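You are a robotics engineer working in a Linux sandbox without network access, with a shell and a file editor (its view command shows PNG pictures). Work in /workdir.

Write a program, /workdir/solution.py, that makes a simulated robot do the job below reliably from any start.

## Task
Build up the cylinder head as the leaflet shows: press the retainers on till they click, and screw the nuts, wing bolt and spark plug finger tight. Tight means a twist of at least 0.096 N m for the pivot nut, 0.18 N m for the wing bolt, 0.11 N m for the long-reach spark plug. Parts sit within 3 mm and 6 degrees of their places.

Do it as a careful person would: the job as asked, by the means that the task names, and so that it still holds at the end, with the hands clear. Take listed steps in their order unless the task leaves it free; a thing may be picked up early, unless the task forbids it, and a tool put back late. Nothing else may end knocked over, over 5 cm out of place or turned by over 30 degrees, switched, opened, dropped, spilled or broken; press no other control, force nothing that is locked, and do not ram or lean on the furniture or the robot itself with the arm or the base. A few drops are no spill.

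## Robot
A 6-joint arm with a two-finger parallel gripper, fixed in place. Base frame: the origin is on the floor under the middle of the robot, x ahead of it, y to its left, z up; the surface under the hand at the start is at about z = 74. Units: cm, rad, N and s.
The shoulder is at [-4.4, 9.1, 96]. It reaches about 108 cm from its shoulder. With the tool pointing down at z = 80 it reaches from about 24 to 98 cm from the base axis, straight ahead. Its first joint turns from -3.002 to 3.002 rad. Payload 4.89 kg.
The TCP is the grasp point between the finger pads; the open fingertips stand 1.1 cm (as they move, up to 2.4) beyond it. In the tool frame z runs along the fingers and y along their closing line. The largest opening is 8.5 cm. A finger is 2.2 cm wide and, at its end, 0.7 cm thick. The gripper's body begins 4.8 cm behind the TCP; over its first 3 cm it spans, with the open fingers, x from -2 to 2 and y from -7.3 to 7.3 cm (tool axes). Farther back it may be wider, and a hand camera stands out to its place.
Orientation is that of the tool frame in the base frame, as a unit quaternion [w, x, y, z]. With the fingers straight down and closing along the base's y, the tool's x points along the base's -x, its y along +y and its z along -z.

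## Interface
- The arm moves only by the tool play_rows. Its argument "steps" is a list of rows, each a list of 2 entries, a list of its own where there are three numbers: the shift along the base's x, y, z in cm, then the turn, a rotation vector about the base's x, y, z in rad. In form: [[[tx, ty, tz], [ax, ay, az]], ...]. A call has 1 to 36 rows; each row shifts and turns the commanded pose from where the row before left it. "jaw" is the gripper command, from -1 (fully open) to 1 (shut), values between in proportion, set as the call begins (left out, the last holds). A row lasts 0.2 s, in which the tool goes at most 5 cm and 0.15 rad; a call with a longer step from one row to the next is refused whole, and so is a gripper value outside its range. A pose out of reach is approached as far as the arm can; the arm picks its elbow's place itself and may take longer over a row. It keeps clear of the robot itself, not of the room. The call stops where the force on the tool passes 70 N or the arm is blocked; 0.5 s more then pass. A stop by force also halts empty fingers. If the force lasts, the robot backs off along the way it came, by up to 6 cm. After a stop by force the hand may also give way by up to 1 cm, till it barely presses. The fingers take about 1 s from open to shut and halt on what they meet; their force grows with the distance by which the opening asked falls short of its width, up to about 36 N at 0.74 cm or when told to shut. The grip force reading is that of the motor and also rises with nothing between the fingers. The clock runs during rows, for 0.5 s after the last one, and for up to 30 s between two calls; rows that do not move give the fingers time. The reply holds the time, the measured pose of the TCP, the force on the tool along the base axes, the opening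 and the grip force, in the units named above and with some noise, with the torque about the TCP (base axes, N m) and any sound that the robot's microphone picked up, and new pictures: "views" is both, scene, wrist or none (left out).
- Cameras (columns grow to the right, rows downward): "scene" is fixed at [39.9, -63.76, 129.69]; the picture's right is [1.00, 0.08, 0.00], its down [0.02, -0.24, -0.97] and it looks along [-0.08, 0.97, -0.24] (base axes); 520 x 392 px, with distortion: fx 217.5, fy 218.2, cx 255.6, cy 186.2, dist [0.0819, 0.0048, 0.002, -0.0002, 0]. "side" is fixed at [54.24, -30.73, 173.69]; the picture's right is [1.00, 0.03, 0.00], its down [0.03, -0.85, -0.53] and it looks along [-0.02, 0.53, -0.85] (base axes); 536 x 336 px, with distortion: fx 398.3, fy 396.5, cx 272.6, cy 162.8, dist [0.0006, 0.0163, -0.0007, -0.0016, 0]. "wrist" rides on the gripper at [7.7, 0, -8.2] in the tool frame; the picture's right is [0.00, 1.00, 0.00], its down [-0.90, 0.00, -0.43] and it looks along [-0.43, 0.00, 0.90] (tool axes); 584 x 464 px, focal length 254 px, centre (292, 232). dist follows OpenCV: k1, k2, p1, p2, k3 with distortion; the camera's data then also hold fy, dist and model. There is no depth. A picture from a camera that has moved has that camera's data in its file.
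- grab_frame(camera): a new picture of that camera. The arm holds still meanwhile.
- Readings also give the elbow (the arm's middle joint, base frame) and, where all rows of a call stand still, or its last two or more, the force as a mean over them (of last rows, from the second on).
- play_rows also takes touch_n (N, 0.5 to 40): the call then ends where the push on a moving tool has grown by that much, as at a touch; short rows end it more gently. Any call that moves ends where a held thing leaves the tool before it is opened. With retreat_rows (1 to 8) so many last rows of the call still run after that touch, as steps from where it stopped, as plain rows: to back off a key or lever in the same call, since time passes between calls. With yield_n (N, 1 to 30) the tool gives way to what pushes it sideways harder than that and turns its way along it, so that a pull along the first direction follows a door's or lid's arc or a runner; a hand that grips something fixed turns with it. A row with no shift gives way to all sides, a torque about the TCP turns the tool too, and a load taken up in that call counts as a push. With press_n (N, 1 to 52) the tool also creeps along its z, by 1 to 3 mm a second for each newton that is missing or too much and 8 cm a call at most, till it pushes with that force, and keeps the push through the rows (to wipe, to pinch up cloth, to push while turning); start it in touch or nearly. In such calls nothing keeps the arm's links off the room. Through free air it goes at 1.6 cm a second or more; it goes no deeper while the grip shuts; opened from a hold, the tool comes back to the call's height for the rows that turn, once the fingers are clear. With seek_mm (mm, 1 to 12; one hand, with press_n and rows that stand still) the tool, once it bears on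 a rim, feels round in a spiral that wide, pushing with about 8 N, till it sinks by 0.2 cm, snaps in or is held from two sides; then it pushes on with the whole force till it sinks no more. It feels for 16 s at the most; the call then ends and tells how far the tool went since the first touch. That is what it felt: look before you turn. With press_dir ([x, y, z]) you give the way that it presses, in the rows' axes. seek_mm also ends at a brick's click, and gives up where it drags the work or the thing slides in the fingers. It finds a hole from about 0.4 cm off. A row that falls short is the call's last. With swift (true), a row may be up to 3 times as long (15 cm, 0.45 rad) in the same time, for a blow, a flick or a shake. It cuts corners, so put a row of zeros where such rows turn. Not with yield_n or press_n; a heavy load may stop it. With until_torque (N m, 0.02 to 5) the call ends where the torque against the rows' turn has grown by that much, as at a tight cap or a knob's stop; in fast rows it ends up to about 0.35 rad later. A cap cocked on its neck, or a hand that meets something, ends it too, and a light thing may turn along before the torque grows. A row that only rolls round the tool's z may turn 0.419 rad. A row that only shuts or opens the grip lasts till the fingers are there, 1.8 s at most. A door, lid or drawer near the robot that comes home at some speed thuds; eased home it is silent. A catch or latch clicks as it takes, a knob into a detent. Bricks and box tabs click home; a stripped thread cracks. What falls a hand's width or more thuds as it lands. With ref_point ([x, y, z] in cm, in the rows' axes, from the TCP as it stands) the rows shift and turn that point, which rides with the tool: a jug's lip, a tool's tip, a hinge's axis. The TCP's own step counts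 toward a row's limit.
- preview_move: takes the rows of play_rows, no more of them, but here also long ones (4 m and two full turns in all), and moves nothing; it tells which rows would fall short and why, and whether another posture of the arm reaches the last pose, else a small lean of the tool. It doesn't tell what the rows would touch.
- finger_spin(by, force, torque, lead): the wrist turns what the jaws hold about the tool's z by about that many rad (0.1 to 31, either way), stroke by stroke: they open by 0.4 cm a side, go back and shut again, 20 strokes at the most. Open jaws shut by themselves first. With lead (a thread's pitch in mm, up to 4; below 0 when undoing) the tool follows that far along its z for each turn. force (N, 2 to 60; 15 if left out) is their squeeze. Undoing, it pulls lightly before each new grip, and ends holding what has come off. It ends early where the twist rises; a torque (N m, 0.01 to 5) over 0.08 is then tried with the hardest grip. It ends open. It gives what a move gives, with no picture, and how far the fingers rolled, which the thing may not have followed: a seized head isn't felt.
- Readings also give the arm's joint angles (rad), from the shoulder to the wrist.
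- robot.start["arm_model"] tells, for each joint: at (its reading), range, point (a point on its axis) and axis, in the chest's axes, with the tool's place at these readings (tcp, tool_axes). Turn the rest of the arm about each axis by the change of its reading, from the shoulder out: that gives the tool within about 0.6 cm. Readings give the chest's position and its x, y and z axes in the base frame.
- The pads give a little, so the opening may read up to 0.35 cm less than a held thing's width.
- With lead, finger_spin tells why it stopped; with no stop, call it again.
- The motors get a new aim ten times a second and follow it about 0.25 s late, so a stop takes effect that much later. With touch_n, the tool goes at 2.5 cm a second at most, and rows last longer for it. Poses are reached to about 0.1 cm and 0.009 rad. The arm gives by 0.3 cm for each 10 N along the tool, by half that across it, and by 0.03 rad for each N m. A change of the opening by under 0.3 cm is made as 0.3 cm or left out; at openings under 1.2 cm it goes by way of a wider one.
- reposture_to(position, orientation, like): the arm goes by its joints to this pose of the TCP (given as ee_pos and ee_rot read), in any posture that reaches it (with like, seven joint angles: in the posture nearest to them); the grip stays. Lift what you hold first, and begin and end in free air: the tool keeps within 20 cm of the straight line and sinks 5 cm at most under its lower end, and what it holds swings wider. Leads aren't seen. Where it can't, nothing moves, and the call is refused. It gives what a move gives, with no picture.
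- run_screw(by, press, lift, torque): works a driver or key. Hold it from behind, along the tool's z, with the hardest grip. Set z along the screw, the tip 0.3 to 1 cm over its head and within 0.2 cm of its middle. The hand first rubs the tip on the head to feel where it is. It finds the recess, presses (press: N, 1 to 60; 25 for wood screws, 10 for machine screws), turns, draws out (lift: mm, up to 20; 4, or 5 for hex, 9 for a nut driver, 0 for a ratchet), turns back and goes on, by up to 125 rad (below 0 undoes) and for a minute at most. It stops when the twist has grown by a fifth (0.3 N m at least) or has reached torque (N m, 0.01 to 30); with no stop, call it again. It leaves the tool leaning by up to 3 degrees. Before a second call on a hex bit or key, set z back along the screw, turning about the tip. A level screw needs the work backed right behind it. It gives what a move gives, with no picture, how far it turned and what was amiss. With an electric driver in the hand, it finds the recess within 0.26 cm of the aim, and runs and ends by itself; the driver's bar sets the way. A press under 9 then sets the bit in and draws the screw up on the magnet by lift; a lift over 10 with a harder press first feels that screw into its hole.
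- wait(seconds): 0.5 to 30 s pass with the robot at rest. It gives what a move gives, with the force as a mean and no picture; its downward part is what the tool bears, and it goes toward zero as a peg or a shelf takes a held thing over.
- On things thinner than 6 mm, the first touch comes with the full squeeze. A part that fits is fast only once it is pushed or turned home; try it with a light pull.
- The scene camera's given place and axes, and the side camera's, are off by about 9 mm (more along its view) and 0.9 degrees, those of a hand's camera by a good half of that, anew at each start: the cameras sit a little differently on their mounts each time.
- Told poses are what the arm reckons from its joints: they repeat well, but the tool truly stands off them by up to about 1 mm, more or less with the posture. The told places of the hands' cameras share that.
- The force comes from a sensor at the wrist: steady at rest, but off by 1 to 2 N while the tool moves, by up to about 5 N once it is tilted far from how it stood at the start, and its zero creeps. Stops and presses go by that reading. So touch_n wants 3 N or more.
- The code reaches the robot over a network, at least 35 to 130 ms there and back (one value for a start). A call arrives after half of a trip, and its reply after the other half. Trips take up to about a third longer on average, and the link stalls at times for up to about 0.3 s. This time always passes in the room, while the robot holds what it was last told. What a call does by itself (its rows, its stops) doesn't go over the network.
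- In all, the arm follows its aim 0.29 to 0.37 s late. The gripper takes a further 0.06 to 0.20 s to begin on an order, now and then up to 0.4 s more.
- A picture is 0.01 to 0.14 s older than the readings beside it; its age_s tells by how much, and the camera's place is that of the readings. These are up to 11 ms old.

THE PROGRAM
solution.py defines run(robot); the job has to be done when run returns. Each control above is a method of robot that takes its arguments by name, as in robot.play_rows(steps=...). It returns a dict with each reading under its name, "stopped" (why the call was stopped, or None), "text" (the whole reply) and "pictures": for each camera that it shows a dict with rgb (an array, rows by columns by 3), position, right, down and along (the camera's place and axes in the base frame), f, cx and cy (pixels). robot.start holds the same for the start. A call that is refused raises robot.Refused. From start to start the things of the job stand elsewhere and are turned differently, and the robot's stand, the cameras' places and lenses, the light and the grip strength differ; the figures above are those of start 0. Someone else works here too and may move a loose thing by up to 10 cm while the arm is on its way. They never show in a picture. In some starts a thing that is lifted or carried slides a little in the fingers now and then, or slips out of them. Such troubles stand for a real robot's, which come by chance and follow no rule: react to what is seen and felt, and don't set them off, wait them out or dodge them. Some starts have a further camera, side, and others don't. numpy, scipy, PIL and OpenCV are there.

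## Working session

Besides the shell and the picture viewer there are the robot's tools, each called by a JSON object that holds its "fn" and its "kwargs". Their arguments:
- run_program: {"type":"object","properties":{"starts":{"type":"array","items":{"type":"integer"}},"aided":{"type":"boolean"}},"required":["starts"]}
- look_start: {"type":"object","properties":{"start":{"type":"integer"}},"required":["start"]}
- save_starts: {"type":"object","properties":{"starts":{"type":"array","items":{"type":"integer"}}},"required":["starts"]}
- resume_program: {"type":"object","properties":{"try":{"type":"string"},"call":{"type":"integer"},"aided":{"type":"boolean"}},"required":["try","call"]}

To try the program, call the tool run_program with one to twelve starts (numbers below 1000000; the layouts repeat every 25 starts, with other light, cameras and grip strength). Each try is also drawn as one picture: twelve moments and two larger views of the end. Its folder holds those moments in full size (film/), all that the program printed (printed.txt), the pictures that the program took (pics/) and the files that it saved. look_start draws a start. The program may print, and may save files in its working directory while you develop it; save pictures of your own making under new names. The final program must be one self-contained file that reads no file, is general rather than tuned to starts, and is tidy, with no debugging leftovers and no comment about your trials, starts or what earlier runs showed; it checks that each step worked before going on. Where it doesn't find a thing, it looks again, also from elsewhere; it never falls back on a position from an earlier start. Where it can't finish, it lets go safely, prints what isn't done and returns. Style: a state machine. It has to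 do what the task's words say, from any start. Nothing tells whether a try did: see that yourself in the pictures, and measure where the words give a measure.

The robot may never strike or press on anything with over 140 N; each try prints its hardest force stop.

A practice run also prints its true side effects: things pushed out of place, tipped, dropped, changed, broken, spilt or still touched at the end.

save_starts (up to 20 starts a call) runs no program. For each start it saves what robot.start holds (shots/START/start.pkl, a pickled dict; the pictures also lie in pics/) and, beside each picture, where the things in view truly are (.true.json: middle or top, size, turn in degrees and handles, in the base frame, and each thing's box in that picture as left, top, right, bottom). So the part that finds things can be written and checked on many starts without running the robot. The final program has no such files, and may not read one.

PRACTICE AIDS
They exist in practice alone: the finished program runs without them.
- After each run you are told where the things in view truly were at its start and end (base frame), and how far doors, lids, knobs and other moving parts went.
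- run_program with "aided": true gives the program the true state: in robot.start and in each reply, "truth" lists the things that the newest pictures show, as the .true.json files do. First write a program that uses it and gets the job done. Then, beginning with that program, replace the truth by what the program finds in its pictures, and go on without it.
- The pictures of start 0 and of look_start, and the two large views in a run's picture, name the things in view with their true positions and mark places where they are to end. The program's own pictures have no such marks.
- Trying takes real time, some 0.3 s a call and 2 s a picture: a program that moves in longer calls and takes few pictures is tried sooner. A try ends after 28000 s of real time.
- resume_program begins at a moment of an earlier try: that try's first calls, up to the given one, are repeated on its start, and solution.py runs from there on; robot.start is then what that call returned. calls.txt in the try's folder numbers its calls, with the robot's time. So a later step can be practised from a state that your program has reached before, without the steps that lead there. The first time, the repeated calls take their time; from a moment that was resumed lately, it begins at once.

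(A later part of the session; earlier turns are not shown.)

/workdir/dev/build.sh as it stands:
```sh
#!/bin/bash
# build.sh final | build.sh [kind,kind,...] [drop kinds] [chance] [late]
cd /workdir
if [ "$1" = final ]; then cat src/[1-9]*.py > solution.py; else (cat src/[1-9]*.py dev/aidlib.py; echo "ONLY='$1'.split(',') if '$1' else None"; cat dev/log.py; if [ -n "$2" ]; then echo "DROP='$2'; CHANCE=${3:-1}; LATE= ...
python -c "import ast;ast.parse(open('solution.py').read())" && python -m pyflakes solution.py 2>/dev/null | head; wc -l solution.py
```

```bash
cd /workdir && dev/build.sh final && python dev/lint.py | tail -3 && cat src/50_vision.py src/55_search.py
```

```text
2436 solution.py
unused .0 genexpr
unused .0 genexpr
[] []


# ---------------------------------------------------------------------------------------------
# Seeing
# ---------------------------------------------------------------------------------------------

# Brightness and two colour differences; the latter count for more, as shadows leave them alone.
OPPONENT = np.array([[1 / 3, 1 / 3, 1 / 3], [1.0, -1.0, 0.0], [0.35, 0.35, -0.7]], np.float32)


def gripper(opening):
    """The gripper's shape in the tool frame. It hides things; only its pads' edges are looked for."""
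    tip, half = fingertip(opening), opening / 2
    spread = opening / MAX_OPENING

    def strip(depth, y0, y1):
        return oblong(depth, (y1 - y0) / 2) + (0, (y0 + y1) / 2)

    face = np.vstack([oblong(1.1, 1.875, 0.5)[:8], oblong(1.1, 1.875)[2:]])
    solids = [prism(oblong(3.9, 5.5, 2), -9, -5.6, role="plain")]
    for yaw in (0, np.pi):
        finger = [prism(face, -half - 0.74, -half - 0.04, (0, tip - 1.875)).moved(ON_EDGE),
                  Solid(strip(0.9, half + 0.75, half + 1.9), strip(0.8, half + 0.75, half + 1.4),
                        tip - 3.8, tip - 0.7, "plain"),
                  Solid(strip(2.0, 0.4 + spread, 6.6), strip(1.5, half + 0.3, half + 2.8),
                        -6.5, tip - 4.2, "plain")]
        solids += [solid.moved(level(0, 0, 0, yaw)) for solid in finger]
    return Shape(solids)


def sample(image, pixels):
    """The image's values at any array of pixel positions."""
    flat = np.asarray(pixels, np.float32).reshape(-1, 2)
    padded = np.vstack([flat, np.zeros((-len(flat) % 512 + 512, 2), np.float32)]).reshape(-1, 512, 2)
    values = cv2.remap(image, padded, None, cv2.INTER_LINEAR)
    return values.reshape(-1, *image.shape[2:])[:len(flat)].reshape(*np.shape(pixels)[:-1], *image.shape[2:])


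def edge_field(colour, noise):
    """At each pixel the edge's direction, doubled, as a vector that is near 1 long on a clear edge."""
    gx, gy = (cv2.Sobel(colour, cv2.CV_32F, *order, scale=1 / 8) for order in ((1, 0), (0, 1)))
    xx, yy, xy = (gx * gx).sum(2), (gy * gy).sum(2), (gx * gy).sum(2)
    return np.dstack([xx - yy, 2 * xy]) / (xx + yy + noise ** 2)[..., None]


def doubled(normals):
    return np.stack([normals[..., 0] ** 2 - normals[..., 1] ** 2, 2 * normals[..., 0] * normals[..., 1]], -1)


def log_colour(colours):
    red, green, blue = np.log(colours.reshape(-1, 3) + 4.0).T
    return np.median([red - green, blue - green, (red + green + blue) / 3], 1)


class Camera:
    """How the wrist camera sits: as told, and how far it truly stands off that."""

    def __init__(self):
        self.offset = np.zeros(6)
        self.mounts = []

    def correction(self, offset=None):
        offset = self.offset if offset is None else offset
        return frame(rot(offset[3:]), offset[:3])

    @property
    def mount(self):
        mean = np.mean(self.mounts, 0)
        return frame(Rotation.from_matrix(mean[:3, :3]).as_matrix(), mean[:3, 3])


class View:
    """A picture of the wrist camera. Its filtered forms are large, so only those last used are kept."""

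    def __init__(self, camera, picture, tool, opening):
        axes = np.array([picture["right"], picture["down"], picture["along"]]).T
        self.camera = camera
        self.told = frame(Rotation.from_matrix(axes).as_matrix(), picture["position"])
        camera.mounts.append(inverse(tool) @ self.told)
        self.tool = self.told @ inverse(camera.mount)
        self.gripper = Thing("gripper", self.tool, gripper(opening))
        self.rgb = np.ascontiguousarray(picture["rgb"], np.uint8)
        self.size = np.array(self.rgb.shape[1::-1])
        self.focal, self.centre = picture["f"], np.array([picture["cx"], picture["cy"]]) - 0.5
        self.window = 1
        slope = np.linalg.norm(np.diff(self.colour[:self.size[1] // 2], axis=1), axis=2)
        self.noise = np.float32(2.5 * np.median(slope))
        self.usual = log_colour(self.rgb[:self.size[1] // 2:4, ::4])

    @property
    @functools.lru_cache(10)
    def colour(self):
        return cv2.GaussianBlur(cv2.transform(self.rgb.astype(np.float32), OPPONENT), (0, 0), 0.8)

    @property
    @functools.lru_cache(12)
    def field(self):
        """The edges inside the view's window."""
        return edge_field(self.colour, self.noise) * self.window

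    @property
    def pose(self):
        return self.told @ self.camera.correction()

    def project(self, points, pose=None):
        local = apply(inverse(self.pose if pose is None else pose), points)
        return self.centre + self.focal * local[..., :2] / np.maximum(local[..., 2:], 0.5)

    def inside(self, pixels, margin=4):
        return ((pixels > margin) & (pixels < self.size - margin)).all(-1)

    def open_area(self, things=(), margin=5):
        """1 at the pixels that neither the gripper nor one of the things covers. The head's base
        plate counts as open, for parts may lie on it."""
        area = np.ones(self.rgb.shape[:2], np.uint8)
        for thing in [self.gripper, *things]:
            for corners in thing.shape.corners[thing.kind == "head":]:
                hull = cv2.convexHull(self.project(apply(thing.pose, corners)).astype(np.int32))
                cv2.fillConvexPoly(area, hull, 0)
        return cv2.erode(area, np.ones((margin, margin), np.uint8))

    def features(self):
        """Rays to the picture's distinct spots, and their descriptors."""
        sift = cv2.SIFT_create(1200, contrastThreshold=0.008, enable_precise_upscale=True)
        spots, descriptors = sift.detectAndCompute(cv2.cvtColor(self.rgb, cv2.COLOR_RGB2GRAY),
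                                                   self.open_area(margin=21))
        pixels = np.array([spot.pt for spot in spots]).reshape(-1, 2)
        return unit(np.c_[(pixels - self.centre) / self.focal, np.ones(len(pixels))]), descriptors


class Outline:
    """The edge points of a thing that one view should show, with their normals in the picture."""

    def __init__(self, thing, view, others):
        eye = view.pose[:3, 3]
        shown = thing.shape.outline(apply(inverse(thing.pose), eye))
        points = apply(thing.pose, thing.shape.edges[shown, 0])
        pixels = view.project(points)
        along = view.project(points + 0.01 * thing.shape.edges[shown, 1] @ thing.pose[:3, :3].T) - pixels
        length = 100 * np.linalg.norm(along, axis=1) * np.linalg.norm(points - eye, axis=1) / view.focal
        keep = view.inside(pixels) & (length > 0.3)
        sight = unit(eye - thing.middle)
        for other in [view.gripper, *others]:
            aside = np.linalg.norm(np.cross(other.middle - thing.middle, sight))
            if other is not thing and keep.any() and aside < other.shape.radius + thing.shape.radius:
                keep[keep] = ~other.hides(points[keep], eye)
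        self.view, self.index = view, shown[keep]
        self.share = keep.mean() if len(keep) else 0.0
        self.points, self.weights = thing.shape.edges[self.index, 0], np.minimum(length[keep], 1)
        self.normals = unit(along[keep])[:, ::-1] * (1, -1)

    def agreement(self, poses):
        """For each pose of the thing, how well each point lies on an edge of its direction."""
        pixels = self.view.project(apply_each(poses, self.points))
        return (sample(self.view.field, pixels) * doubled(self.normals)).sum(-1)

    def nearest_edges(self, pose, reach):
        """For each point the place along its normal where the picture has an edge, and its weight."""
        pixels = self.view.project(apply(pose, self.points))
        steps = np.arange(-reach - 1, reach + 1.01, 0.5)
        across = pixels[:, None] + steps[:, None] * self.normals[:, None]
        sideways = (self.normals[:, ::-1] * (1, -1))[:, None]
        profile = sum(sample(self.view.colour, across + k * sideways) for k in (-1, 0, 1)) / 3
        slope = np.linalg.norm(profile[:, 2:] - profile[:, :-2], axis=2)
        middle = slope[:, 1:-1]
        peaks = np.where((middle >= slope[:, :-2]) & (middle >= slope[:, 2:]), middle, 0)
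        merit = peaks / (peaks + 2 * self.view.noise) * np.exp(-0.5 * (steps[2:-2] / reach) ** 2)
        best, rows = merit.argmax(1), np.arange(len(pixels))
        before, peak, after = (slope[rows, best + k] for k in range(3))
        offset = steps[best + 2] + 0.25 * (before - after) / np.minimum(before - 2 * peak + after, -1e-6)
        strength = peaks[rows, best] ** 2
        return ((pixels * self.normals).sum(1) + np.where(strength > 0, offset, 0),
                strength / (strength + (2 * self.view.noise) ** 2))


class Doubt:
    """How far a pose may be off: spreads along and about three axes through a pivot."""

    def __init__(self, pose, pivot, shift, turn, axes=np.eye(3)):
        self.pose, self.pivot = pose, pivot
        self.shifts, self.turns = axes * np.asarray(shift, float), axes * np.asarray(turn, float)

    def poses(self, amounts):
        """The poses that are off by so many spreads, six numbers to a row."""
        turn = Rotation.from_rotvec(amounts[:, 3:] @ self.turns.T).as_matrix()
        poses = np.tile(np.eye(4), (len(amounts), 1, 1))
        poses[:, :3, :3] = turn @ self.pose[:3, :3]
        poses[:, :3, 3] = self.pivot + turn @ (self.pose[:3, 3] - self.pivot) + amounts[:, :3] @ self.shifts.T
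        return poses


def outlines(thing, views, others):
    found = [Outline(thing, view, others) for view in views]
    return [outline for outline in found if len(outline.points) >= 8]


def likeness(seen, poses):
    """For each pose, how well the views show the outlines there: 0 by chance, 1 at best."""
    if not seen:
        return np.zeros(len(poses))
    return np.average(np.hstack([outline.agreement(poses) for outline in seen]), 1,
                      np.hstack([outline.weights for outline in seen]))


def fit(thing, views, others, doubt, tries=400):
    """Moves the thing, within the doubt, to where its edges lie on those of the pictures.
    Gives its likeness there."""
    amounts, scatter = np.zeros(6), 1.0
    random = np.random.default_rng(0)
    for _ in range(3):
        thing.pose = doubt.poses(amounts[None])[0]
        seen = outlines(thing, views, others)
        if not seen:
            return 0.0
        trials = amounts + np.vstack([np.zeros(6), scatter * random.normal(size=(tries, 6))])
        amounts = trials[np.argmax(likeness(seen, doubt.poses(trials)) - 0.003 * (trials ** 2).sum(1))]
        scatter *= 0.4
    for reach in (3.0, 2.0, 1.5, 1.5):
        thing.pose = doubt.poses(amounts[None])[0]
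        seen = outlines(thing, views, others)
        if not seen:
            return 0.0
        targets, weights = np.hstack([outline.nearest_edges(thing.pose, reach) for outline in seen])
        for _ in range(3):
            poses = doubt.poses(amounts + np.vstack([np.zeros(6), 0.01 * np.eye(6)]))
            places = np.hstack([(outline.view.project(apply_each(poses, outline.points)) * outline.normals).sum(-1)
                                for outline in seen])
            error, slopes = targets - places[0], (places[1:] - places[0]) / 0.01
            weighted = slopes * weights / (1 + (error / (0.35 * reach)) ** 2)
            amounts = amounts + np.linalg.solve(weighted @ slopes.T + 4 * np.eye(6), weighted @ error - 4 * amounts)
    thing.pose = doubt.poses(amounts[None])[0]
    return likeness(seen, thing.pose[None])[0]


def calibrate(camera, views):
    """Finds how the camera truly sits from spots that several views share. Gives the table's height."""
    features = [view.features() for view in views]
    pairs = []
    for (a, (rays_a, keys_a)), (b, (rays_b, keys_b)) in itertools.combinations(zip(views, features), 2):
        if 4 < gap(a.told, b.told) < 45 and min(len(rays_a), len(rays_b)) > 2:
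            pairs += [(a.told, rays_a[best.queryIdx], b.told, rays_b[best.trainIdx])
                      for best, second in cv2.BFMatcher().knnMatch(keys_a, keys_b, k=2)
                      if best.distance < 0.72 * second.distance]
    if len(pairs) < 40:
        return None
    told_a, rays_a, told_b, rays_b = map(np.array, zip(*pairs))
    axes = camera.mount[:3, :3]
    *across_tool, along_tool = axes @ camera.offset[:3]

    def widened(free):
        """The whole offset; its part along the tool does not show in pictures and stays as it is."""
        return np.r_[np.r_[free[:2], along_tool] @ axes, free[2:]]

    def sights(offset):
        a, b = told_a @ camera.correction(offset), told_b @ camera.correction(offset)
        return (a[:, :3, 3], np.einsum("nij,nj->ni", a[:, :3, :3], rays_a),
                b[:, :3, 3], np.einsum("nij,nj->ni", b[:, :3, :3], rays_b))

    def misses(offset):
        eye_a, a, eye_b, b = sights(offset)
        across_a, across_b = np.cross(unit(eye_b - eye_a), a), np.cross(unit(eye_b - eye_a), b)
        miss = (across_a * b).sum(1) / np.sqrt((across_a ** 2 + across_b ** 2).sum(1) + 1e-6)
        return np.r_[views[0].focal * miss, offset * np.repeat([0.6, 30], 3)]

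    free = np.r_[across_tool, camera.offset[3:]]
    for scale in (4, 1.5, 0.5):
        free = least_squares(lambda free: misses(widened(free)), free, loss="cauchy", f_scale=scale,
                             x_scale=[1, 1, 0.02, 0.02, 0.02]).x
    camera.offset = widened(free)
    eye_a, a, eye_b, b = sights(camera.offset)
    normal = np.cross(a, b)
    good = (abs(misses(camera.offset)[:-6]) < 1) & (np.linalg.norm(normal, axis=1) > 0.15)
    ranges = (np.cross(eye_b - eye_a, b) * normal).sum(1)[good] / (normal ** 2).sum(1)[good]
    heights = eye_a[good, 2] + ranges * a[good, 2]
    if len(heights) < 20:
        return None
    commonest = max(heights, key=lambda height: np.exp(-((heights - height) / 0.25) ** 2).sum())
    return float(np.median(heights[abs(heights - commonest) < 0.3]))


class Chart:
    """The views' edges laid onto level planes over a square of the table, to search things on."""

    def __init__(self, views, table, centre, half, cell, known=()):
        self.table, self.cell = table, cell
        self.count = fft.next_fast_len(int(2 * half / cell))
        self.corner = np.asarray(centre[:2]) - cell * self.count / 2
        self.views = [(view, view.open_area(known).astype(np.float32)) for view in views]
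        self.spectra = {}

    def spectrum(self, height):
        if height not in self.spectra:
            total = np.zeros((self.count, self.count, 2), np.float32)
            weights = np.full((self.count, self.count), 0.02, np.float32)
            steps = self.cell * np.arange(self.count, dtype=np.float32)
            for view, area in self.views:
                back = inverse(view.pose)
                origin = apply(back, [*self.corner, self.table + height])
                plane = np.c_[back[:3, :2] * self.cell, origin]
                lens = np.array([[view.focal, 0, view.centre[0]], [0, view.focal, view.centre[1]], [0, 0, 1]])
                colour, shown = (cv2.warpPerspective(image, lens @ plane, weights.shape,
                                                     flags=cv2.INTER_LINEAR | cv2.WARP_INVERSE_MAP)
                                 for image in (view.colour, area))
                x, y, z = (view.pose[:3, 3] - [*self.corner, self.table + height]).astype(np.float32)
                squared = (steps - x) ** 2 + (steps[:, None] - y) ** 2 + z ** 2
                weight = cv2.erode(shown, None) * (z ** 2 / squared) ** 2 * (900 / squared)
                weight *= origin[2] + back[2, 0] * steps + back[2, 1] * steps[:, None] > 1
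                total += weight[..., None] * edge_field(colour, view.noise * view.focal * self.cell / np.sqrt(squared))
                weights += weight
            field = cv2.GaussianBlur(total / weights[..., None], (0, 0), 0.6)
            self.spectra[height] = fft.fft2(field[..., 0] + 1j * field[..., 1])
        return self.spectra[height]

    def search(self, kind, rest, period, count, within=np.inf):
        """The likeliest poses of a thing that rests so, turned any way about the vertical, with its
        middle within some distance of the chart's."""
        shape = SHAPES[kind]
        rest = shifted(rest, -apply(rest, shape.middle) * [1, 1, 0])
        edges = shape.edges[shape.outline(apply(inverse(rest), 500 * UP))]
        points, directions = apply(rest, edges[:, 0]), edges[:, 1] @ rest[:3, :3].T
        grade = 1.5 * self.cell
        heights = np.round(np.round(points[:, 2] / grade) * grade, 2)
        useful = np.hypot(directions[:, 0], directions[:, 1]) > 0.5
        layers = sorted(set(heights), key=lambda height: -(useful & (heights == height)).sum())[:3]
        useful &= np.isin(heights, layers)
        places = (points[:, 0] + 1j * points[:, 1]) / self.cell
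        phases = -np.exp(2j * np.arctan2(directions[:, 1], directions[:, 0])) / useful.sum()
        best = np.zeros((self.count, self.count), np.float32)
        yaws = np.zeros_like(best)
        turns = max(1, int(period * abs(places).max() / 2))
        for yaw in np.arange(turns) * period / turns:
            product = 0
            for height in layers:
                chosen = useful & (heights == height)
                cells = np.round(places[chosen] * np.exp(1j * yaw))
                kernel = np.zeros(best.shape, np.complex64)
                np.add.at(kernel, (cells.imag.astype(int), cells.real.astype(int)), phases[chosen] * np.exp(2j * yaw))
                product = product + self.spectrum(height) * fft.fft2(kernel).conj()
            match = fft.ifft2(product).real
            yaws[match > best] = yaw
            np.maximum(best, match, out=best)
        best *= self.cell * np.hypot(*np.indices(best.shape) - self.count / 2) < within
        reach = int(0.9 / self.cell) * 2 + 3
        rows, columns = np.nonzero((best == cv2.dilate(best, np.ones((reach, reach)))) & (best > 0.1))
        order = np.argsort(-best[rows, columns])[:count]
        return [level(*(self.corner + self.cell * np.array([column, row])), self.table, yaws[row, column]) @ rest
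                for row, column in zip(rows[order], columns[order])]


# How things rest, each with the turn after which it looks the same: first as they are laid out,
# then as they may lie after a fall.
RESTS = {
    "head": [(STANDING, FULL)],
    "rack": [(STANDING, FULL)],
    "leaflet": [(frame(rot([0, -LEAFLET_SLOPE, 0])), FULL)],
    "cover": [(STANDING, np.pi), (overturned("cover"), np.pi),
              (lying("cover"), FULL), (lying("cover", 90 * DEG), FULL)],
    "gasket": [(level(0, 0, STAND_HEIGHT), np.pi), (STANDING, np.pi)],
    "spring": [(STANDING, 0), (lying("spring"), np.pi)],
    "retainer": [(STANDING, 0), (overturned("retainer"), 0), (lying("retainer"), FULL)],
    "nut": [(STANDING, 60 * DEG), (lying("nut"), np.pi)],
    "rocker": [(STANDING, FULL), (overturned("rocker"), FULL),
               (lying("rocker", 90 * DEG), FULL), (lying("rocker", -90 * DEG), FULL)],
    "rod": [(lying("rod"), np.pi)],
    "bolt": [(lying("bolt", 90 * DEG), FULL), (lying("bolt", 90 * DEG, 0.65), FULL)],
    "plug": [(lying("plug"), FULL), (lying("plug", lift=0.65), FULL)],
}
# Each thing's colour against the bench's: the logarithms of red over green, of blue over green,
# and of the brightness.
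STEEL = (-0.1, 0.12, 0.0)
TINTS = {
    "head": (-0.11, 0.14, -0.2), "rack": (-0.29, 0.41, -0.1), "leaflet": (-0.15, 0.18, 0.5),
    "cover": (0.71, 0.12, -0.4), "gasket": (0.2, -0.11, -0.2), "spring": (-0.38, -0.16, -0.3),
    "retainer": (0.02, 0.07, -0.75), "rocker": (0.02, -0.22, -0.2), "nut": STEEL, "rod": STEEL,
    "bolt": STEEL, "plug": STEEL,
}
# The parts whose hue nothing round them shares, and how far it may be off.
HUE_RANGES = {"cover": (0.35, 0.35), "gasket": (0.115, 0.28)}


def tint(thing, seen):
    """The thing's colour just inside its edges, against the picture's usual colour."""
    tints = []
    for outline in seen:
        point, _, first, second = thing.shape.edges[outline.index].transpose(1, 0, 2)
        inner = np.vstack([point + 0.22 * way for way in (-unit(first + second), unit(first - second))])
        inner = inner[thing.shape.contains(inner)]
        if len(inner):
            view = outline.view
            colours = sample(view.rgb, view.project(apply(thing.pose, inner)))
            tints.append(log_colour(colours) - view.usual)
    return np.median(tints, 0) if tints else np.full(3, 9.0)
```

{"fn": "run_program", "kwargs": {"starts": [2000,2001,2002,2003,2004,2005,2006,2007,2008], "aided": false}}

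```text
start 2000: the program ran to its end; ended at 2058 s after 841 calls; force stops 0; side effects: none; picture: runs/057_start2000/film.png
truly, at the start (base frame, cm): green valve spring middle [75.7, 4.5, 75.2], turned 123.0 degrees; push rod middle [75.0, 29.7, 79.2], turned -45.0 degrees; rocker arm middle [62.8, 48.8, 74.7], turned -51.0 degrees; green valve spring middle [35.9, 28.8, 75.2], turned -144.0 degrees; push rod middle [78.1, 26.5, 79.2], turned -45.0 degrees; rocker arm middle [68.6, 42.4, 74.7], turned 113.0 degrees; cork cover gasket middle [33.3, 50.0, 75.5], turned -46.0 degrees; red rocker cover middle [39.6, 67.1, 78.0], turned 28.0 degrees; spring retainer middle [66.8, 20.0, 74.5], turned -3.0 degrees; pivot nut middle [68.6, 26.3, 74.6], turned 177.0 degrees; spring retainer middle [65.8, 30.2, 74.5], turned -15.0 degrees; pivot nut middle [72.4, 22.2, 74.6], turned -101.0 degrees; wing bolt middle [90.0, 22.8, 74.7], turned 177.0 degrees; long-reach spark plug middle [81.7, 6.2, 75.0], turned -138.0 degrees
truly, at the end (base frame, cm): green valve spring middle [53.8, 43.3, 85.2], turned -178.0 degrees; push rod middle [53.9, 36.1, 82.7], turned -16.0 degrees; rocker arm middle [55.6, 37.8, 88.3], turned -45.0 degrees; green valve spring middle [57.4, 39.7, 85.2], turned -145.0 degrees; push rod middle [50.2, 39.8, 82.7], turned -16.0 degrees; rocker arm middle [51.9, 41.5, 88.3], turned -45.0 degrees; cork cover gasket middle [53.7, 39.7, 84.1], turned -45.0 degrees; red rocker cover middle [53.7, 39.7, 88.3], turned -45.0 degrees; spring retainer middle [53.7, 43.3, 86.7], turned 11.0 degrees; pivot nut middle [55.6, 37.8, 89.6], turned 180.0 degrees; spring retainer middle [57.4, 39.6, 86.7], turned -119.0 degrees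; pivot nut middle [51.9, 41.4, 89.6], turned -60.0 degrees; wing bolt middle [53.7, 39.6, 89.6], turned 130.0 degrees; long-reach spark plug middle [60.1, 33.2, 84.6], turned 165.0 degrees; cylinder head leaflet middle [76.7, 57.1, 87.3], turned -45.0 degrees

start 2001: the program ran to its end; ended at 2036 s after 814 calls; force stops 0; side effects: none; picture: runs/057_start2001/film.png
truly, at the start (base frame, cm): green valve spring middle [59.6, -33.1, 75.2], turned -158.0 degrees; push rod middle [79.0, -42.0, 79.2], turned -90.0 degrees; rocker arm middle [64.6, -39.4, 74.7], turned 96.0 degrees; green valve spring middle [60.5, -45.9, 75.2], turned 30.0 degrees; push rod middle [79.0, -46.5, 79.2], turned -90.0 degrees; rocker arm middle [86.0, -55.3, 74.7], turned 4.0 degrees; cork cover gasket middle [64.0, 1.0, 75.5], turned -90.0 degrees; red rocker cover middle [81.6, 6.3, 78.0], turned 118.0 degrees; spring retainer middle [50.5, -29.9, 74.5], turned -67.0 degrees; pivot nut middle [62.0, -57.6, 74.6], turned 73.0 degrees; spring retainer middle [87.3, -45.1, 74.5], turned 55.0 degrees; pivot nut middle [71.6, -38.6, 74.6], turned 125.0 degrees; wing bolt middle [79.8, -23.0, 74.7], turned -6.0 degrees; long-reach spark plug middle [78.6, -62.1, 75.0], turned -106.0 degrees
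truly, at the end (base frame, cm): green valve spring middle [73.6, -22.6, 85.2], turned -143.0 degrees; push rod middle [68.6, -22.5, 82.7], turned -60.0 degrees; rocker arm middle [70.9, -22.6, 88.3], turned -90.0 degrees; green valve spring middle [73.6, -17.4, 85.2], turned 90.0 degrees; push rod middle [68.5, -17.4, 82.7], turned -61.0 degrees; rocker arm middle [71.0, -17.3, 88.3], turned -90.0 degrees; cork cover gasket middle [71.0, -20.0, 84.1], turned -90.0 degrees; red rocker cover middle [71.1, -20.0, 88.3], turned 90.0 degrees; spring retainer middle [73.6, -22.6, 86.7], turned -66.0 degrees; pivot nut middle [71.0, -17.4, 89.6], turned 121.0 degrees; spring retainer middle [73.6, -17.4, 86.7], turned -171.0 degrees; pivot nut middle [71.0, -22.6, 89.6], turned 120.0 degrees; wing bolt middle [71.0, -20.0, 89.6], turned 13.0 degrees; long-reach spark plug middle [71.0, -29.0, 84.6], turned 134.0 degrees; cylinder head leaflet middle [100.9, -22.0, 87.3], turned -90.0 degrees

start 2002: the program ran to its end; ended at 2227 s after 907 calls; force stops 0; side effects: none; picture: runs/057_start2002/film.png
truly, at the start (base frame, cm): green valve spring middle [79.4, -42.8, 75.2], turned 48.0 degrees; push rod middle [69.0, -27.0, 79.2], turned -90.0 degrees; rocker arm middle [45.3, -17.0, 74.7], turned 118.0 degrees; green valve spring middle [73.1, -4.9, 75.2], turned -130.0 degrees; push rod middle [69.0, -31.5, 79.2], turned -90.0 degrees; rocker arm middle [61.2, -24.1, 74.7], turned 93.0 degrees; cork cover gasket middle [54.0, 16.0, 75.5], turned -90.0 degrees; red rocker cover middle [76.7, 23.7, 78.0], turned 103.0 degrees; spring retainer middle [53.5, -22.1, 74.5], turned 133.0 degrees; pivot nut middle [51.0, -31.8, 74.6],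 turned -88.0 degrees; spring retainer middle [58.0, -38.2, 74.5], turned -149.0 degrees; pivot nut middle [36.8, -19.3, 74.6], turned 73.0 degrees; wing bolt middle [57.9, -59.2, 74.7], turned -139.0 degrees; long-reach spark plug middle [46.1, -46.0, 75.0], turned -77.0 degrees
truly, at the end (base frame, cm): green valve spring middle [63.5, -2.4, 85.2], turned 88.0 degrees; push rod middle [58.6, -7.6, 82.7], turned -75.0 degrees; rocker arm middle [61.0, -2.4, 88.3], turned -89.0 degrees; green valve spring middle [63.6, -7.6, 85.2], turned -86.0 degrees; push rod middle [58.6, -2.4, 82.7], turned -60.0 degrees; rocker arm middle [61.0, -7.6, 88.3], turned -90.0 degrees; cork cover gasket middle [60.9, -5.0, 84.1], turned -90.0 degrees; red rocker cover middle [61.0, -5.0, 88.3], turned 90.0 degrees; spring retainer middle [63.6, -7.6, 86.7], turned 128.0 degrees; pivot nut middle [61.0, -2.4, 89.6], turned 32.0 degrees; spring retainer middle [63.6, -2.4, 86.7], turned -134.0 degrees; pivot nut middle [61.0, -7.6, 89.6], turned 26.0 degrees; wing bolt middle [61.0, -5.0, 89.6], turned 87.0 degrees; long-reach spark plug middle [61.0, -14.0, 84.6], turned 120.0 degrees; cylinder head leaflet middle [88.5, -10.0, 87.3], turned -85.0 degrees

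start 2003: the program ran to its end; ended at 1920 s after 794 calls; force stops 0; side effects: none; picture: runs/057_start2003/film.png
truly, at the start (base frame, cm): green valve spring middle [39.8, -5.4, 75.2], turned 104.0 degrees; push rod middle [69.0, -32.0, 79.2], turned -90.0 degrees; rocker arm middle [41.6, -38.1, 74.7], turned -180.0 degrees; green valve spring middle [51.5, -22.4, 75.2], turned 40.0 degrees; push rod middle [69.0, -36.5, 79.2], turned -90.0 degrees; rocker arm middle [74.9, -47.4, 74.7], turned -139.0 degrees; cork cover gasket middle [54.3, 11.0, 75.5], turned -90.0 degrees; red rocker cover middle [72.6, 14.1, 78.0], turned 128.0 degrees; spring retainer middle [54.0, -55.0, 74.5], turned -94.0 degrees; pivot nut middle [48.1, -9.2, 74.6], turned -81.0 degrees; spring retainer middle [42.7, -16.4, 74.5], turned 36.0 degrees; pivot nut middle [58.5, -39.2, 74.6], turned -91.0 degrees; wing bolt middle [44.2, -49.3, 74.7], turned -150.0 degrees; long-reach spark plug middle [67.9, -14.7, 75.8], turned -175.0 degrees; cylinder head leaflet middle [88.0, -19.2, 87.3], turned -88.0 degrees
truly, at the end (base frame, cm): green valve spring middle [63.6, -7.4, 85.2], turned 134.0 degrees; push rod middle [58.6, -12.5, 82.7], turned -60.0 degrees; rocker arm middle [60.9, -12.6, 88.3], turned -91.0 degrees; green valve spring middle [63.6, -12.6, 85.2], turned 40.0 degrees; push rod middle [58.6, -7.3, 82.7], turned -60.0 degrees; rocker arm middle [61.0, -7.4, 88.3], turned -90.0 degrees; cork cover gasket middle [61.1, -10.0, 84.1], turned 90.0 degrees; red rocker cover middle [61.0, -10.0, 88.3], turned 90.0 degrees; spring retainer middle [63.6, -7.4, 86.7], turned -64.0 degrees; pivot nut middle [61.0, -12.6, 89.6], turned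 -120.0 degrees; spring retainer middle [63.6, -12.6, 86.7], turned 37.0 degrees; pivot nut middle [61.0, -7.4, 89.6], turned -45.0 degrees; wing bolt middle [61.0, -10.0, 89.6], turned 159.0 degrees; long-reach spark plug middle [61.0, -19.0, 84.6], turned 120.0 degrees; cylinder head leaflet middle [88.0, -19.2, 87.3], turned -88.0 degrees

start 2004: the program ran to its end; ended at 2023 s after 814 calls; force stops 0; side effects: none; picture: runs/057_start2004/film.png
truly, at the start (base frame, cm): green valve spring middle [50.0, 64.5, 75.2], turned 147.0 degrees; push rod middle [64.3, 40.3, 79.2], turned -45.0 degrees; rocker arm middle [68.2, 21.9, 74.7], turned 65.0 degrees; green valve spring middle [59.9, 46.2, 75.2], turned 112.0 degrees; push rod middle [67.5, 37.1, 79.2], turned -45.0 degrees; rocker arm middle [41.3, 30.7, 74.7], turned -103.0 degrees; cork cover gasket middle [23.3, 60.1, 75.5], turned -45.0 degrees; red rocker cover middle [35.4, 69.7, 78.0], turned 25.0 degrees; spring retainer middle [51.9, 25.4, 74.5], turned -97.0 degrees; pivot nut middle [70.0, 14.6, 74.6], turned -90.0 degrees; spring retainer middle [62.6, 27.5, 74.5], turned -71.0 degrees; pivot nut middle [80.1, 41.9, 74.6], turned -135.0 degrees; wing bolt middle [55.4, 36.6, 74.7], turned 125.0 degrees; long-reach spark plug middle [66.6, 32.6, 75.0], turned 35.0 degrees
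truly, at the end (base frame, cm): green valve spring middle [46.8, 50.2, 85.2], turned -13.0 degrees; push rod middle [43.2, 46.7, 82.7], turned -29.0 degrees; rocker arm middle [41.3, 52.1, 88.3], turned -45.0 degrees; green valve spring middle [43.1, 53.9, 85.2], turned 157.0 degrees; push rod middle [39.7, 50.3, 82.7], turned -30.0 degrees; rocker arm middle [45.0, 48.4, 88.3], turned -45.0 degrees; cork cover gasket middle [43.2, 50.2, 84.1], turned -45.0 degrees; red rocker cover middle [43.1, 50.2, 88.3], turned -45.0 degrees; spring retainer middle [46.8, 50.2, 86.7], turned -82.0 degrees; pivot nut middle [41.3, 52.0, 89.6], turned 30.0 degrees; spring retainer middle [43.1, 53.9, 86.7], turned -57.0 degrees; pivot nut middle [45.0, 48.4, 89.6], turned -33.0 degrees; wing bolt middle [43.1, 50.2, 89.6], turned 144.0 degrees; long-reach spark plug middle [49.5, 43.8, 84.6], turned 165.0 degrees; cylinder head leaflet middle [65.7, 69.9, 87.3], turned -45.0 degrees

start 2005: the program ran to its end; ended at 2444 s after 983 calls; force stops 0; side effects: none; picture: runs/057_start2005/film.png
truly, at the start (base frame, cm): green valve spring middle [42.7, 34.1, 75.2], turned 114.0 degrees; push rod middle [67.9, 36.8, 79.2], turned -45.0 degrees; rocker arm middle [55.2, 56.4, 74.7], turned 40.0 degrees; green valve spring middle [29.0, 43.4, 75.2], turned 16.0 degrees; push rod middle [71.1, 33.6, 79.2], turned -45.0 degrees; rocker arm middle [63.2, 52.1, 74.7], turned 34.0 degrees; cork cover gasket middle [26.6, 57.3, 75.5], turned -40.0 degrees; red rocker cover middle [29.1, 76.6, 78.0], turned 60.0 degrees; spring retainer middle [67.9, 43.5, 74.5], turned 10.0 degrees; pivot nut middle [69.6, 19.3, 74.6], turned -99.0 degrees; spring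 retainer middle [52.8, 27.3, 74.5], turned -50.0 degrees; pivot nut middle [61.4, 36.8, 74.6], turned -135.0 degrees; wing bolt middle [73.6, 45.7, 74.7], turned -136.0 degrees; long-reach spark plug middle [66.6, 14.8, 75.0], turned 27.0 degrees
truly, at the end (base frame, cm): green valve spring middle [50.4, 46.7, 85.2], turned 100.0 degrees; push rod middle [46.8, 43.2, 82.7], turned -30.0 degrees; rocker arm middle [48.5, 44.9, 88.3], turned -45.0 degrees; green valve spring middle [46.7, 50.4, 85.2], turned 16.0 degrees; push rod middle [43.2, 46.8, 82.7], turned 57.0 degrees; rocker arm middle [44.8, 48.5, 88.3], turned -46.0 degrees; cork cover gasket middle [46.6, 46.7, 84.1], turned -45.0 degrees; red rocker cover middle [46.6, 46.6, 88.3], turned -45.0 degrees; spring retainer middle [46.7, 50.3, 86.7], turned 25.0 degrees; pivot nut middle [44.8, 48.5, 89.6], turned -46.0 degrees; spring retainer middle [50.3, 46.7, 86.7], turned -50.0 degrees; pivot nut middle [48.5, 44.8, 89.6], turned -121.0 degrees; wing bolt middle [46.7, 46.7, 89.6], turned 127.0 degrees; long-reach spark plug middle [53.0, 40.3, 84.6], turned 166.0 degrees; cylinder head leaflet middle [69.2, 66.4, 87.3], turned -45.0 degrees

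start 2006: the program ran to its end; ended at 2058 s after 830 calls; force stops 0; side effects: none; picture: runs/057_start2006/film.png
truly, at the start (base frame, cm): green valve spring middle [72.3, 23.7, 75.2], turned -1.0 degrees; push rod middle [75.0, 36.8, 79.2], turned -45.0 degrees; rocker arm middle [45.7, 37.5, 74.7], turned 4.0 degrees; green valve spring middle [83.1, 13.6, 75.2], turned -58.0 degrees; push rod middle [78.1, 33.6, 79.2], turned -45.0 degrees; rocker arm middle [96.1, 26.7, 74.7], turned 164.0 degrees; cork cover gasket middle [33.9, 56.6, 75.5], turned -45.0 degrees; red rocker cover middle [48.8, 65.3, 78.0], turned -151.0 degrees; spring retainer middle [71.8, 49.7, 74.5], turned -34.0 degrees; pivot nut middle [64.9, 35.9, 74.6], turned 39.0 degrees; spring retainer middle [89.3, 37.2, 74.5], turned -104.0 degrees; pivot nut middle [66.5, 3.7, 74.6], turned -130.0 degrees; wing bolt middle [63.4, 26.6, 74.7], turned -63.0 degrees; long-reach spark plug middle [63.2, 11.2, 75.0], turned 128.0 degrees
truly, at the end (base frame, cm): green valve spring middle [57.4, 46.7, 85.2], turned 14.0 degrees; push rod middle [53.9, 43.1, 82.7], turned -30.0 degrees; rocker arm middle [55.6, 44.8, 88.3], turned -45.0 degrees; green valve spring middle [53.7, 50.3, 85.2], turned -12.0 degrees; push rod middle [50.2, 46.7, 82.7], turned -30.0 degrees; rocker arm middle [51.9, 48.5, 88.3], turned -44.0 degrees; cork cover gasket middle [53.7, 46.7, 84.1], turned -45.0 degrees; red rocker cover middle [53.7, 46.7, 88.3], turned 135.0 degrees; spring retainer middle [57.4, 46.7, 86.7], turned -48.0 degrees; pivot nut middle [55.6, 44.8, 89.6], turned 17.0 degrees; spring retainer middle [53.7, 50.3, 86.7], turned -176.0 degrees; pivot nut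 middle [51.9, 48.5, 89.6], turned -120.0 degrees; wing bolt middle [53.7, 46.7, 89.6], turned 54.0 degrees; long-reach spark plug middle [60.1, 40.3, 84.6], turned 165.0 degrees; cylinder head leaflet middle [75.4, 65.4, 87.3], turned -44.0 degrees

start 2007: the program ran to its end; ended at 2207 s after 868 calls; force stops 0; side effects: none; picture: runs/057_start2007/film.png
truly, at the start (base frame, cm): green valve spring middle [60.2, 37.8, 75.2], turned -6.0 degrees; push rod middle [75.0, 43.8, 79.2], turned -45.0 degrees; rocker arm middle [60.8, 63.6, 74.7], turned 72.0 degrees; green valve spring middle [64.7, 42.4, 75.2], turned -140.0 degrees; push rod middle [78.1, 40.7, 79.2], turned -45.0 degrees; rocker arm middle [72.5, 27.8, 74.7], turned -108.0 degrees; cork cover gasket middle [33.8, 63.9, 75.5], turned -41.0 degrees; red rocker cover middle [47.6, 71.6, 78.0], turned 169.0 degrees; spring retainer middle [45.3, 45.5, 74.5], turned 33.0 degrees; pivot nut middle [76.9, 54.7, 74.6], turned 174.0 degrees; spring retainer middle [70.5, 53.7, 74.5], turned -131.0 degrees; pivot nut middle [50.8, 41.2, 74.6], turned -9.0 degrees; wing bolt middle [53.7, 19.7, 74.7], turned -136.0 degrees; long-reach spark plug middle [55.9, 25.8, 75.0], turned 59.0 degrees
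truly, at the end (base frame, cm): green valve spring middle [53.7, 57.4, 85.2], turned 9.0 degrees; push rod middle [53.9, 50.2, 82.7], turned -33.0 degrees; rocker arm middle [55.5, 51.8, 88.3], turned -45.0 degrees; green valve spring middle [57.4, 53.7, 85.2], turned 130.0 degrees; push rod middle [50.2, 53.9, 82.7], turned -30.0 degrees; rocker arm middle [51.9, 55.6, 88.3], turned -45.0 degrees; cork cover gasket middle [53.7, 53.7, 84.1], turned -45.0 degrees; red rocker cover middle [53.8, 53.8, 88.3], turned -45.0 degrees; spring retainer middle [57.4, 53.7, 86.7], turned 19.0 degrees; pivot nut middle [51.9, 55.6, 89.6], turned -94.0 degrees; spring retainer middle [53.7, 57.4, 86.7], turned -116.0 degrees; pivot nut middle [55.6, 51.9, 89.6], turned 83.0 degrees; wing bolt middle [53.7, 53.7, 89.6], turned 51.0 degrees; long-reach spark plug middle [60.1, 47.4, 84.6], turned 165.0 degrees; cylinder head leaflet middle [76.3, 73.4, 87.3], turned -45.0 degrees

start 2008: the program ran to its end; ended at 2607 s after 1084 calls; force stops 0; side effects: none; picture: runs/057_start2008/film.png
truly, at the start (base frame, cm): green valve spring middle [41.3, -13.7, 75.2], turned -154.0 degrees; push rod middle [69.0, -32.0, 79.2], turned -90.0 degrees; rocker arm middle [74.5, -54.5, 74.7], turned -31.0 degrees; green valve spring middle [74.9, -47.5, 75.2], turned -18.0 degrees; push rod middle [69.0, -36.5, 79.2], turned -90.0 degrees; rocker arm middle [45.1, -5.9, 74.7], turned 10.0 degrees; cork cover gasket middle [54.0, 11.0, 75.5], turned -90.0 degrees; red rocker cover middle [70.9, 16.1, 78.0], turned 129.0 degrees; spring retainer middle [58.5, -30.9, 74.5], turned -117.0 degrees; pivot nut middle [52.1, -32.4, 74.6], turned -86.0 degrees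; spring retainer middle [77.1, -32.1, 74.5], turned -47.0 degrees; pivot nut middle [48.3, -34.2, 74.6], turned 153.0 degrees; wing bolt middle [74.6, -8.6, 74.7], turned 33.0 degrees; long-reach spark plug middle [59.9, -48.4, 75.0], turned 23.0 degrees
truly, at the end (base frame, cm): green valve spring middle [63.5, -12.6, 85.2], turned 129.0 degrees; push rod middle [58.6, -12.6, 82.7], turned -59.0 degrees; rocker arm middle [60.9, -7.4, 88.3], turned -89.0 degrees; green valve spring middle [63.6, -7.4, 85.2], turned 26.0 degrees; push rod middle [58.6, -7.5, 82.7], turned -60.0 degrees; rocker arm middle [60.9, -12.6, 88.3], turned -90.0 degrees; cork cover gasket middle [61.0, -10.0, 84.1], turned 90.0 degrees; red rocker cover middle [60.9, -10.0, 88.3], turned 90.0 degrees; spring retainer middle [63.6, -12.6, 86.7], turned -115.0 degrees; pivot nut middle [61.0, -12.6, 89.6], turned -39.0 degrees; spring retainer middle [63.6, -7.4, 86.7], turned -31.0 degrees; pivot nut middle [61.0, -7.4, 89.6], turned -93.0 degrees; wing bolt middle [61.0, -10.0, 89.6], turned 66.0 degrees; long-reach spark plug middle [61.0, -19.0, 84.6], turned 121.0 degrees; cylinder head leaflet middle [90.9, -12.0, 87.3], turned -90.0 degrees
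```

```bash
cd /workdir; cp solution.py dev/sol_057.py; ls runs/057_start2008 runs/057_start2008/film | head -40; cat runs/057_start2008/printed.txt; head -c 1500 runs/057_start2008/calls.txt; echo; tail -n 30 runs/057_start2008/calls.txt | cut -c1-250; du -sh runs; df -h /workdir | tail -1
```

```text
runs/057_start2008:
calls.txt
film
film.png
pics
printed.txt
solution.py

runs/057_start2008/film:
00_0s.png
01_56s.png
02_118s.png
03_234s.png
04_376s.png
05_580s.png
06_940s.png
07_1163s.png
08_1432s.png
09_1767s.png
10_2186s.png
11_2607s.png
1 1.5 s play_rows
2 5.0 s play_rows
3 5.9 s play_rows
4 9.5 s play_rows
5 10.3 s play_rows
6 18.5 s play_rows
7 19.4 s play_rows
8 23.9 s play_rows
9 24.8 s play_rows
10 29.3 s play_rows
11 30.2 s play_rows
12 34.8 s play_rows
13 35.6 s play_rows
14 49.0 s play_rows
15 49.8 s play_rows
16 52.8 s play_rows
17 53.6 s play_rows
18 56.4 s play_rows
19 57.3 s play_rows
20 59.8 s play_rows
21 60.7 s play_rows
22 63.4 s play_rows
23 64.3 s play_rows
24 67.2 s play_rows
25 68.1 s play_rows
26 70.4 s play_rows
27 71.3 s play_rows
28 74.2 s play_rows
29 75.1 s play_rows
30 77.7 s play_rows
31 78.5 s play_rows
32 83.1 s play_rows
33 84.0 s play_rows
34 86.5 s play_rows
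35 87.4 s play_rows
36 89.9 s play_rows
37 90.8 s play_rows
38 98.5 s play_rows
39 99.4 s play_rows
40 101.9 s play_rows
41 102.8 s play_rows
42 105.5 s play_rows
43 106.4 s play_rows
44 108.9 s play_rows
45 109.8 s play_rows
46 117.8 s play_rows
47 118.6 s play_rows
48 119.5 s play_rows
49 123.0 s play_rows
50 123.9 s play_rows
51 128.7 s play_rows
52 129.6 s play_rows
53 134.3 s play_rows
54 135.2 s play_rows
55 140.1 s play_rows
56 141.0 s play_rows
57 178.2 s play_rows
58 180.9 s play_rows
59 188.3 s play_rows
60 190.0 s play_rows
61 194.1 s play_rows
62 198.4 s play_rows
63 200.9 s play_rows
64 202.6 s play_rows
65 209.5 s play_rows
66 210.4 s play_rows
67 215.3 s play_rows
68 216.2 s play_rows
69 220.7 s play_rows
70 221.6 s play_rows
71 226.4 s play_rows
72 227.2 s play_rows
73 234.0 s play_rows
74 234.9 s play_row
1055 2555.8 s play_rows
1056 2558.1 s play_rows
1057 2566.2 s play_rows
1058 2568.9 s play_rows
1059 2573.0 s play_rows
1060 2574.9 s play_rows
1061 2575.8 s play_rows
1062 2576.7 s play_rows
1063 2577.6 s play_rows
1064 2578.5 s play_rows
1065 2580.0 s play_rows
1066 2580.9 s play_rows
1067 2581.9 s play_rows
1068 2582.8 s play_rows
1069 2583.7 s play_rows
1070 2584.6 s play_rows
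1071 2585.5 s play_rows
1072 2586.4 s play_rows
1073 2587.3 s play_rows
1074 2588.2 s play_rows
1075 2589.1 s play_rows
1076 2589.9 s play_rows
1077 2590.9 s play_rows
1078 2592.0 s play_rows
1079 2594.3 s play_rows
1080 2598.6 s play_rows
1081 2599.5 s play_rows
1082 2604.3 s play_rows
1083 2605.1 s play_rows
1084 2606.9 s play_rows
15G	runs
/dev/vda        252G   17G   65G  21% /
```

View /workdir/runs/057_start2008/film.png

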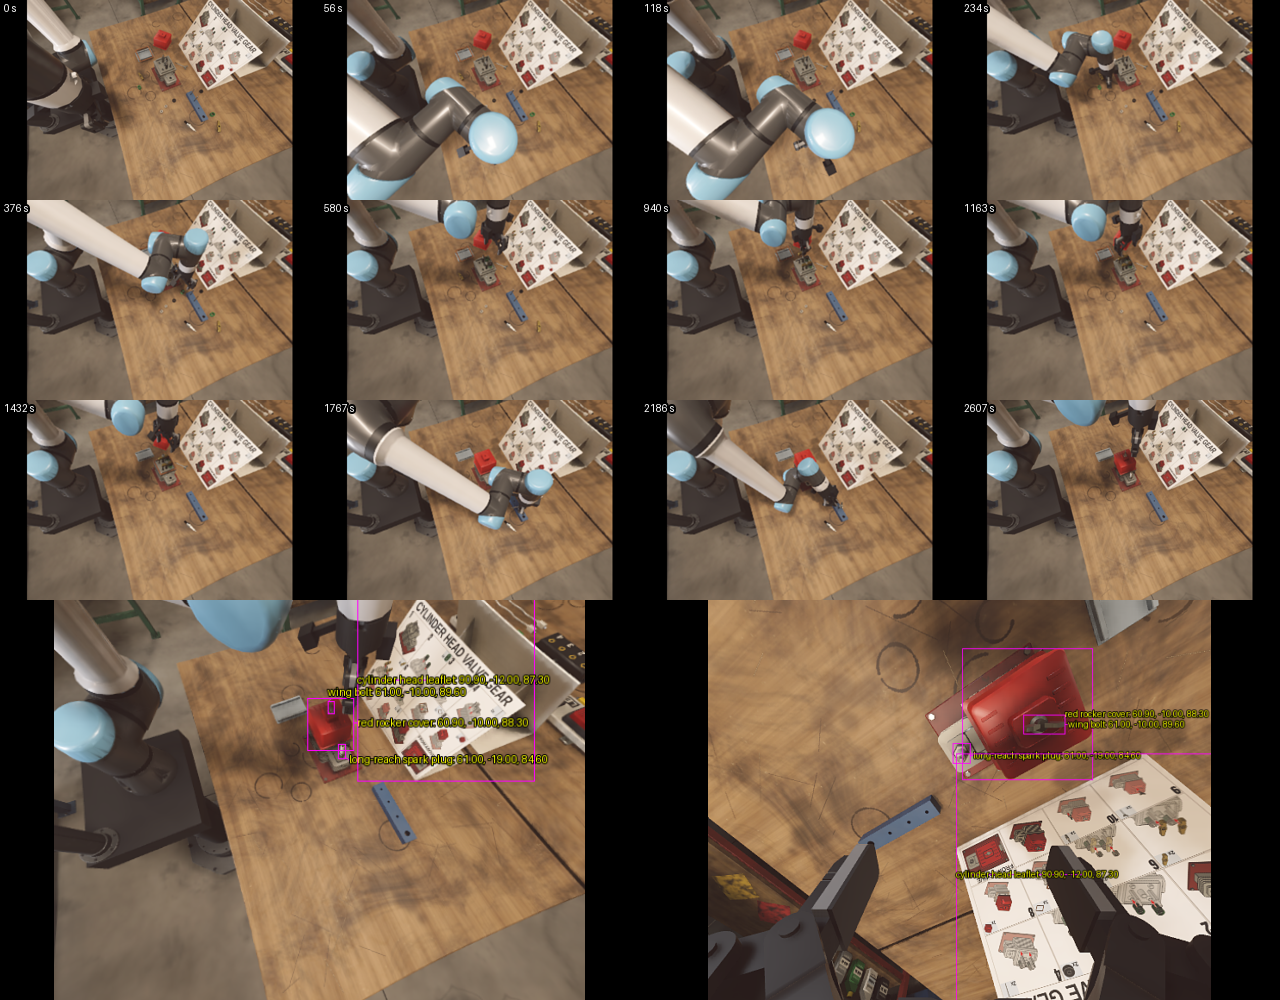

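```bash
cd /workdir && ls *.png dev/*.png /tmp/*.png 2>/dev/null | head -40; ls runs/057_start2008/pics | head -8; grep -n "setbacks" src/60_job.py
```

```text
/tmp/a.png
/tmp/b.png
/tmp/c.png
/tmp/d.png
/tmp/e.png
/tmp/g0.png
/tmp/g1.png
/tmp/g2.png
/tmp/v0.png
/tmp/v1.png
/tmp/v2.png
/tmp/v3.png
000_scene.json
000_scene.png
000_side.json
000_side.png
000_wrist.json
000_wrist.png
001_wrist.json
001_wrist.png
103:        self.setbacks = self.fumbles = self.times_fast = self.nudges = 0
113:                self.setback, self.setbacks = setback, self.setbacks + 1
114:                state = State.RECOVER if self.setbacks < MOST_SETBACKS + 3 else State.FINISH
282:        self.resume, self.setbacks = State.CHOOSE, 0
288:        if not self.steps or self.setbacks >= MOST_SETBACKS:
304:            spots = SURVEY_SPOTS + HEAD_SPOTS + OUTER_SPOTS * (self.setbacks > 1)
305:            views = self.tour(bench.head.pose @ level(*(3 * heading(2.4 * self.setbacks))), spots)
306:            half += 18 * (self.setbacks > 1)
351:        self.setback, self.setbacks = Setback(f"the {NAMES[part.kind]} is lost"), self.setbacks + 1
353:        return State.SEARCH if self.setbacks < MOST_SETBACKS else State.FINISH
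364:        if not self.setbacks and any(eyes.misses(cover, latest) for cover in self.bench.loose("cover")):
365:            self.setbacks += 1
384:                self.jolted = self.setbacks < MOST_SETBACKS / 2
464:        self.setbacks += place.name == "table"
465:        if self.setbacks >= MOST_SETBACKS:
596:        in_line = np.hypot(*offset[:2]) < 0.3 and np.linalg.norm(turn) < min(3 + self.setbacks, 5) * DEG
609:        part.fitted, self.setbacks, self.bench.mirages = True, 0, []
622:            return self.resume if self.setbacks < MOST_SETBACKS else State.FINISH
634:        return State.PUT if self.fumbles == 1 and self.setbacks < MOST_SETBACKS else State.SET_DOWN
```

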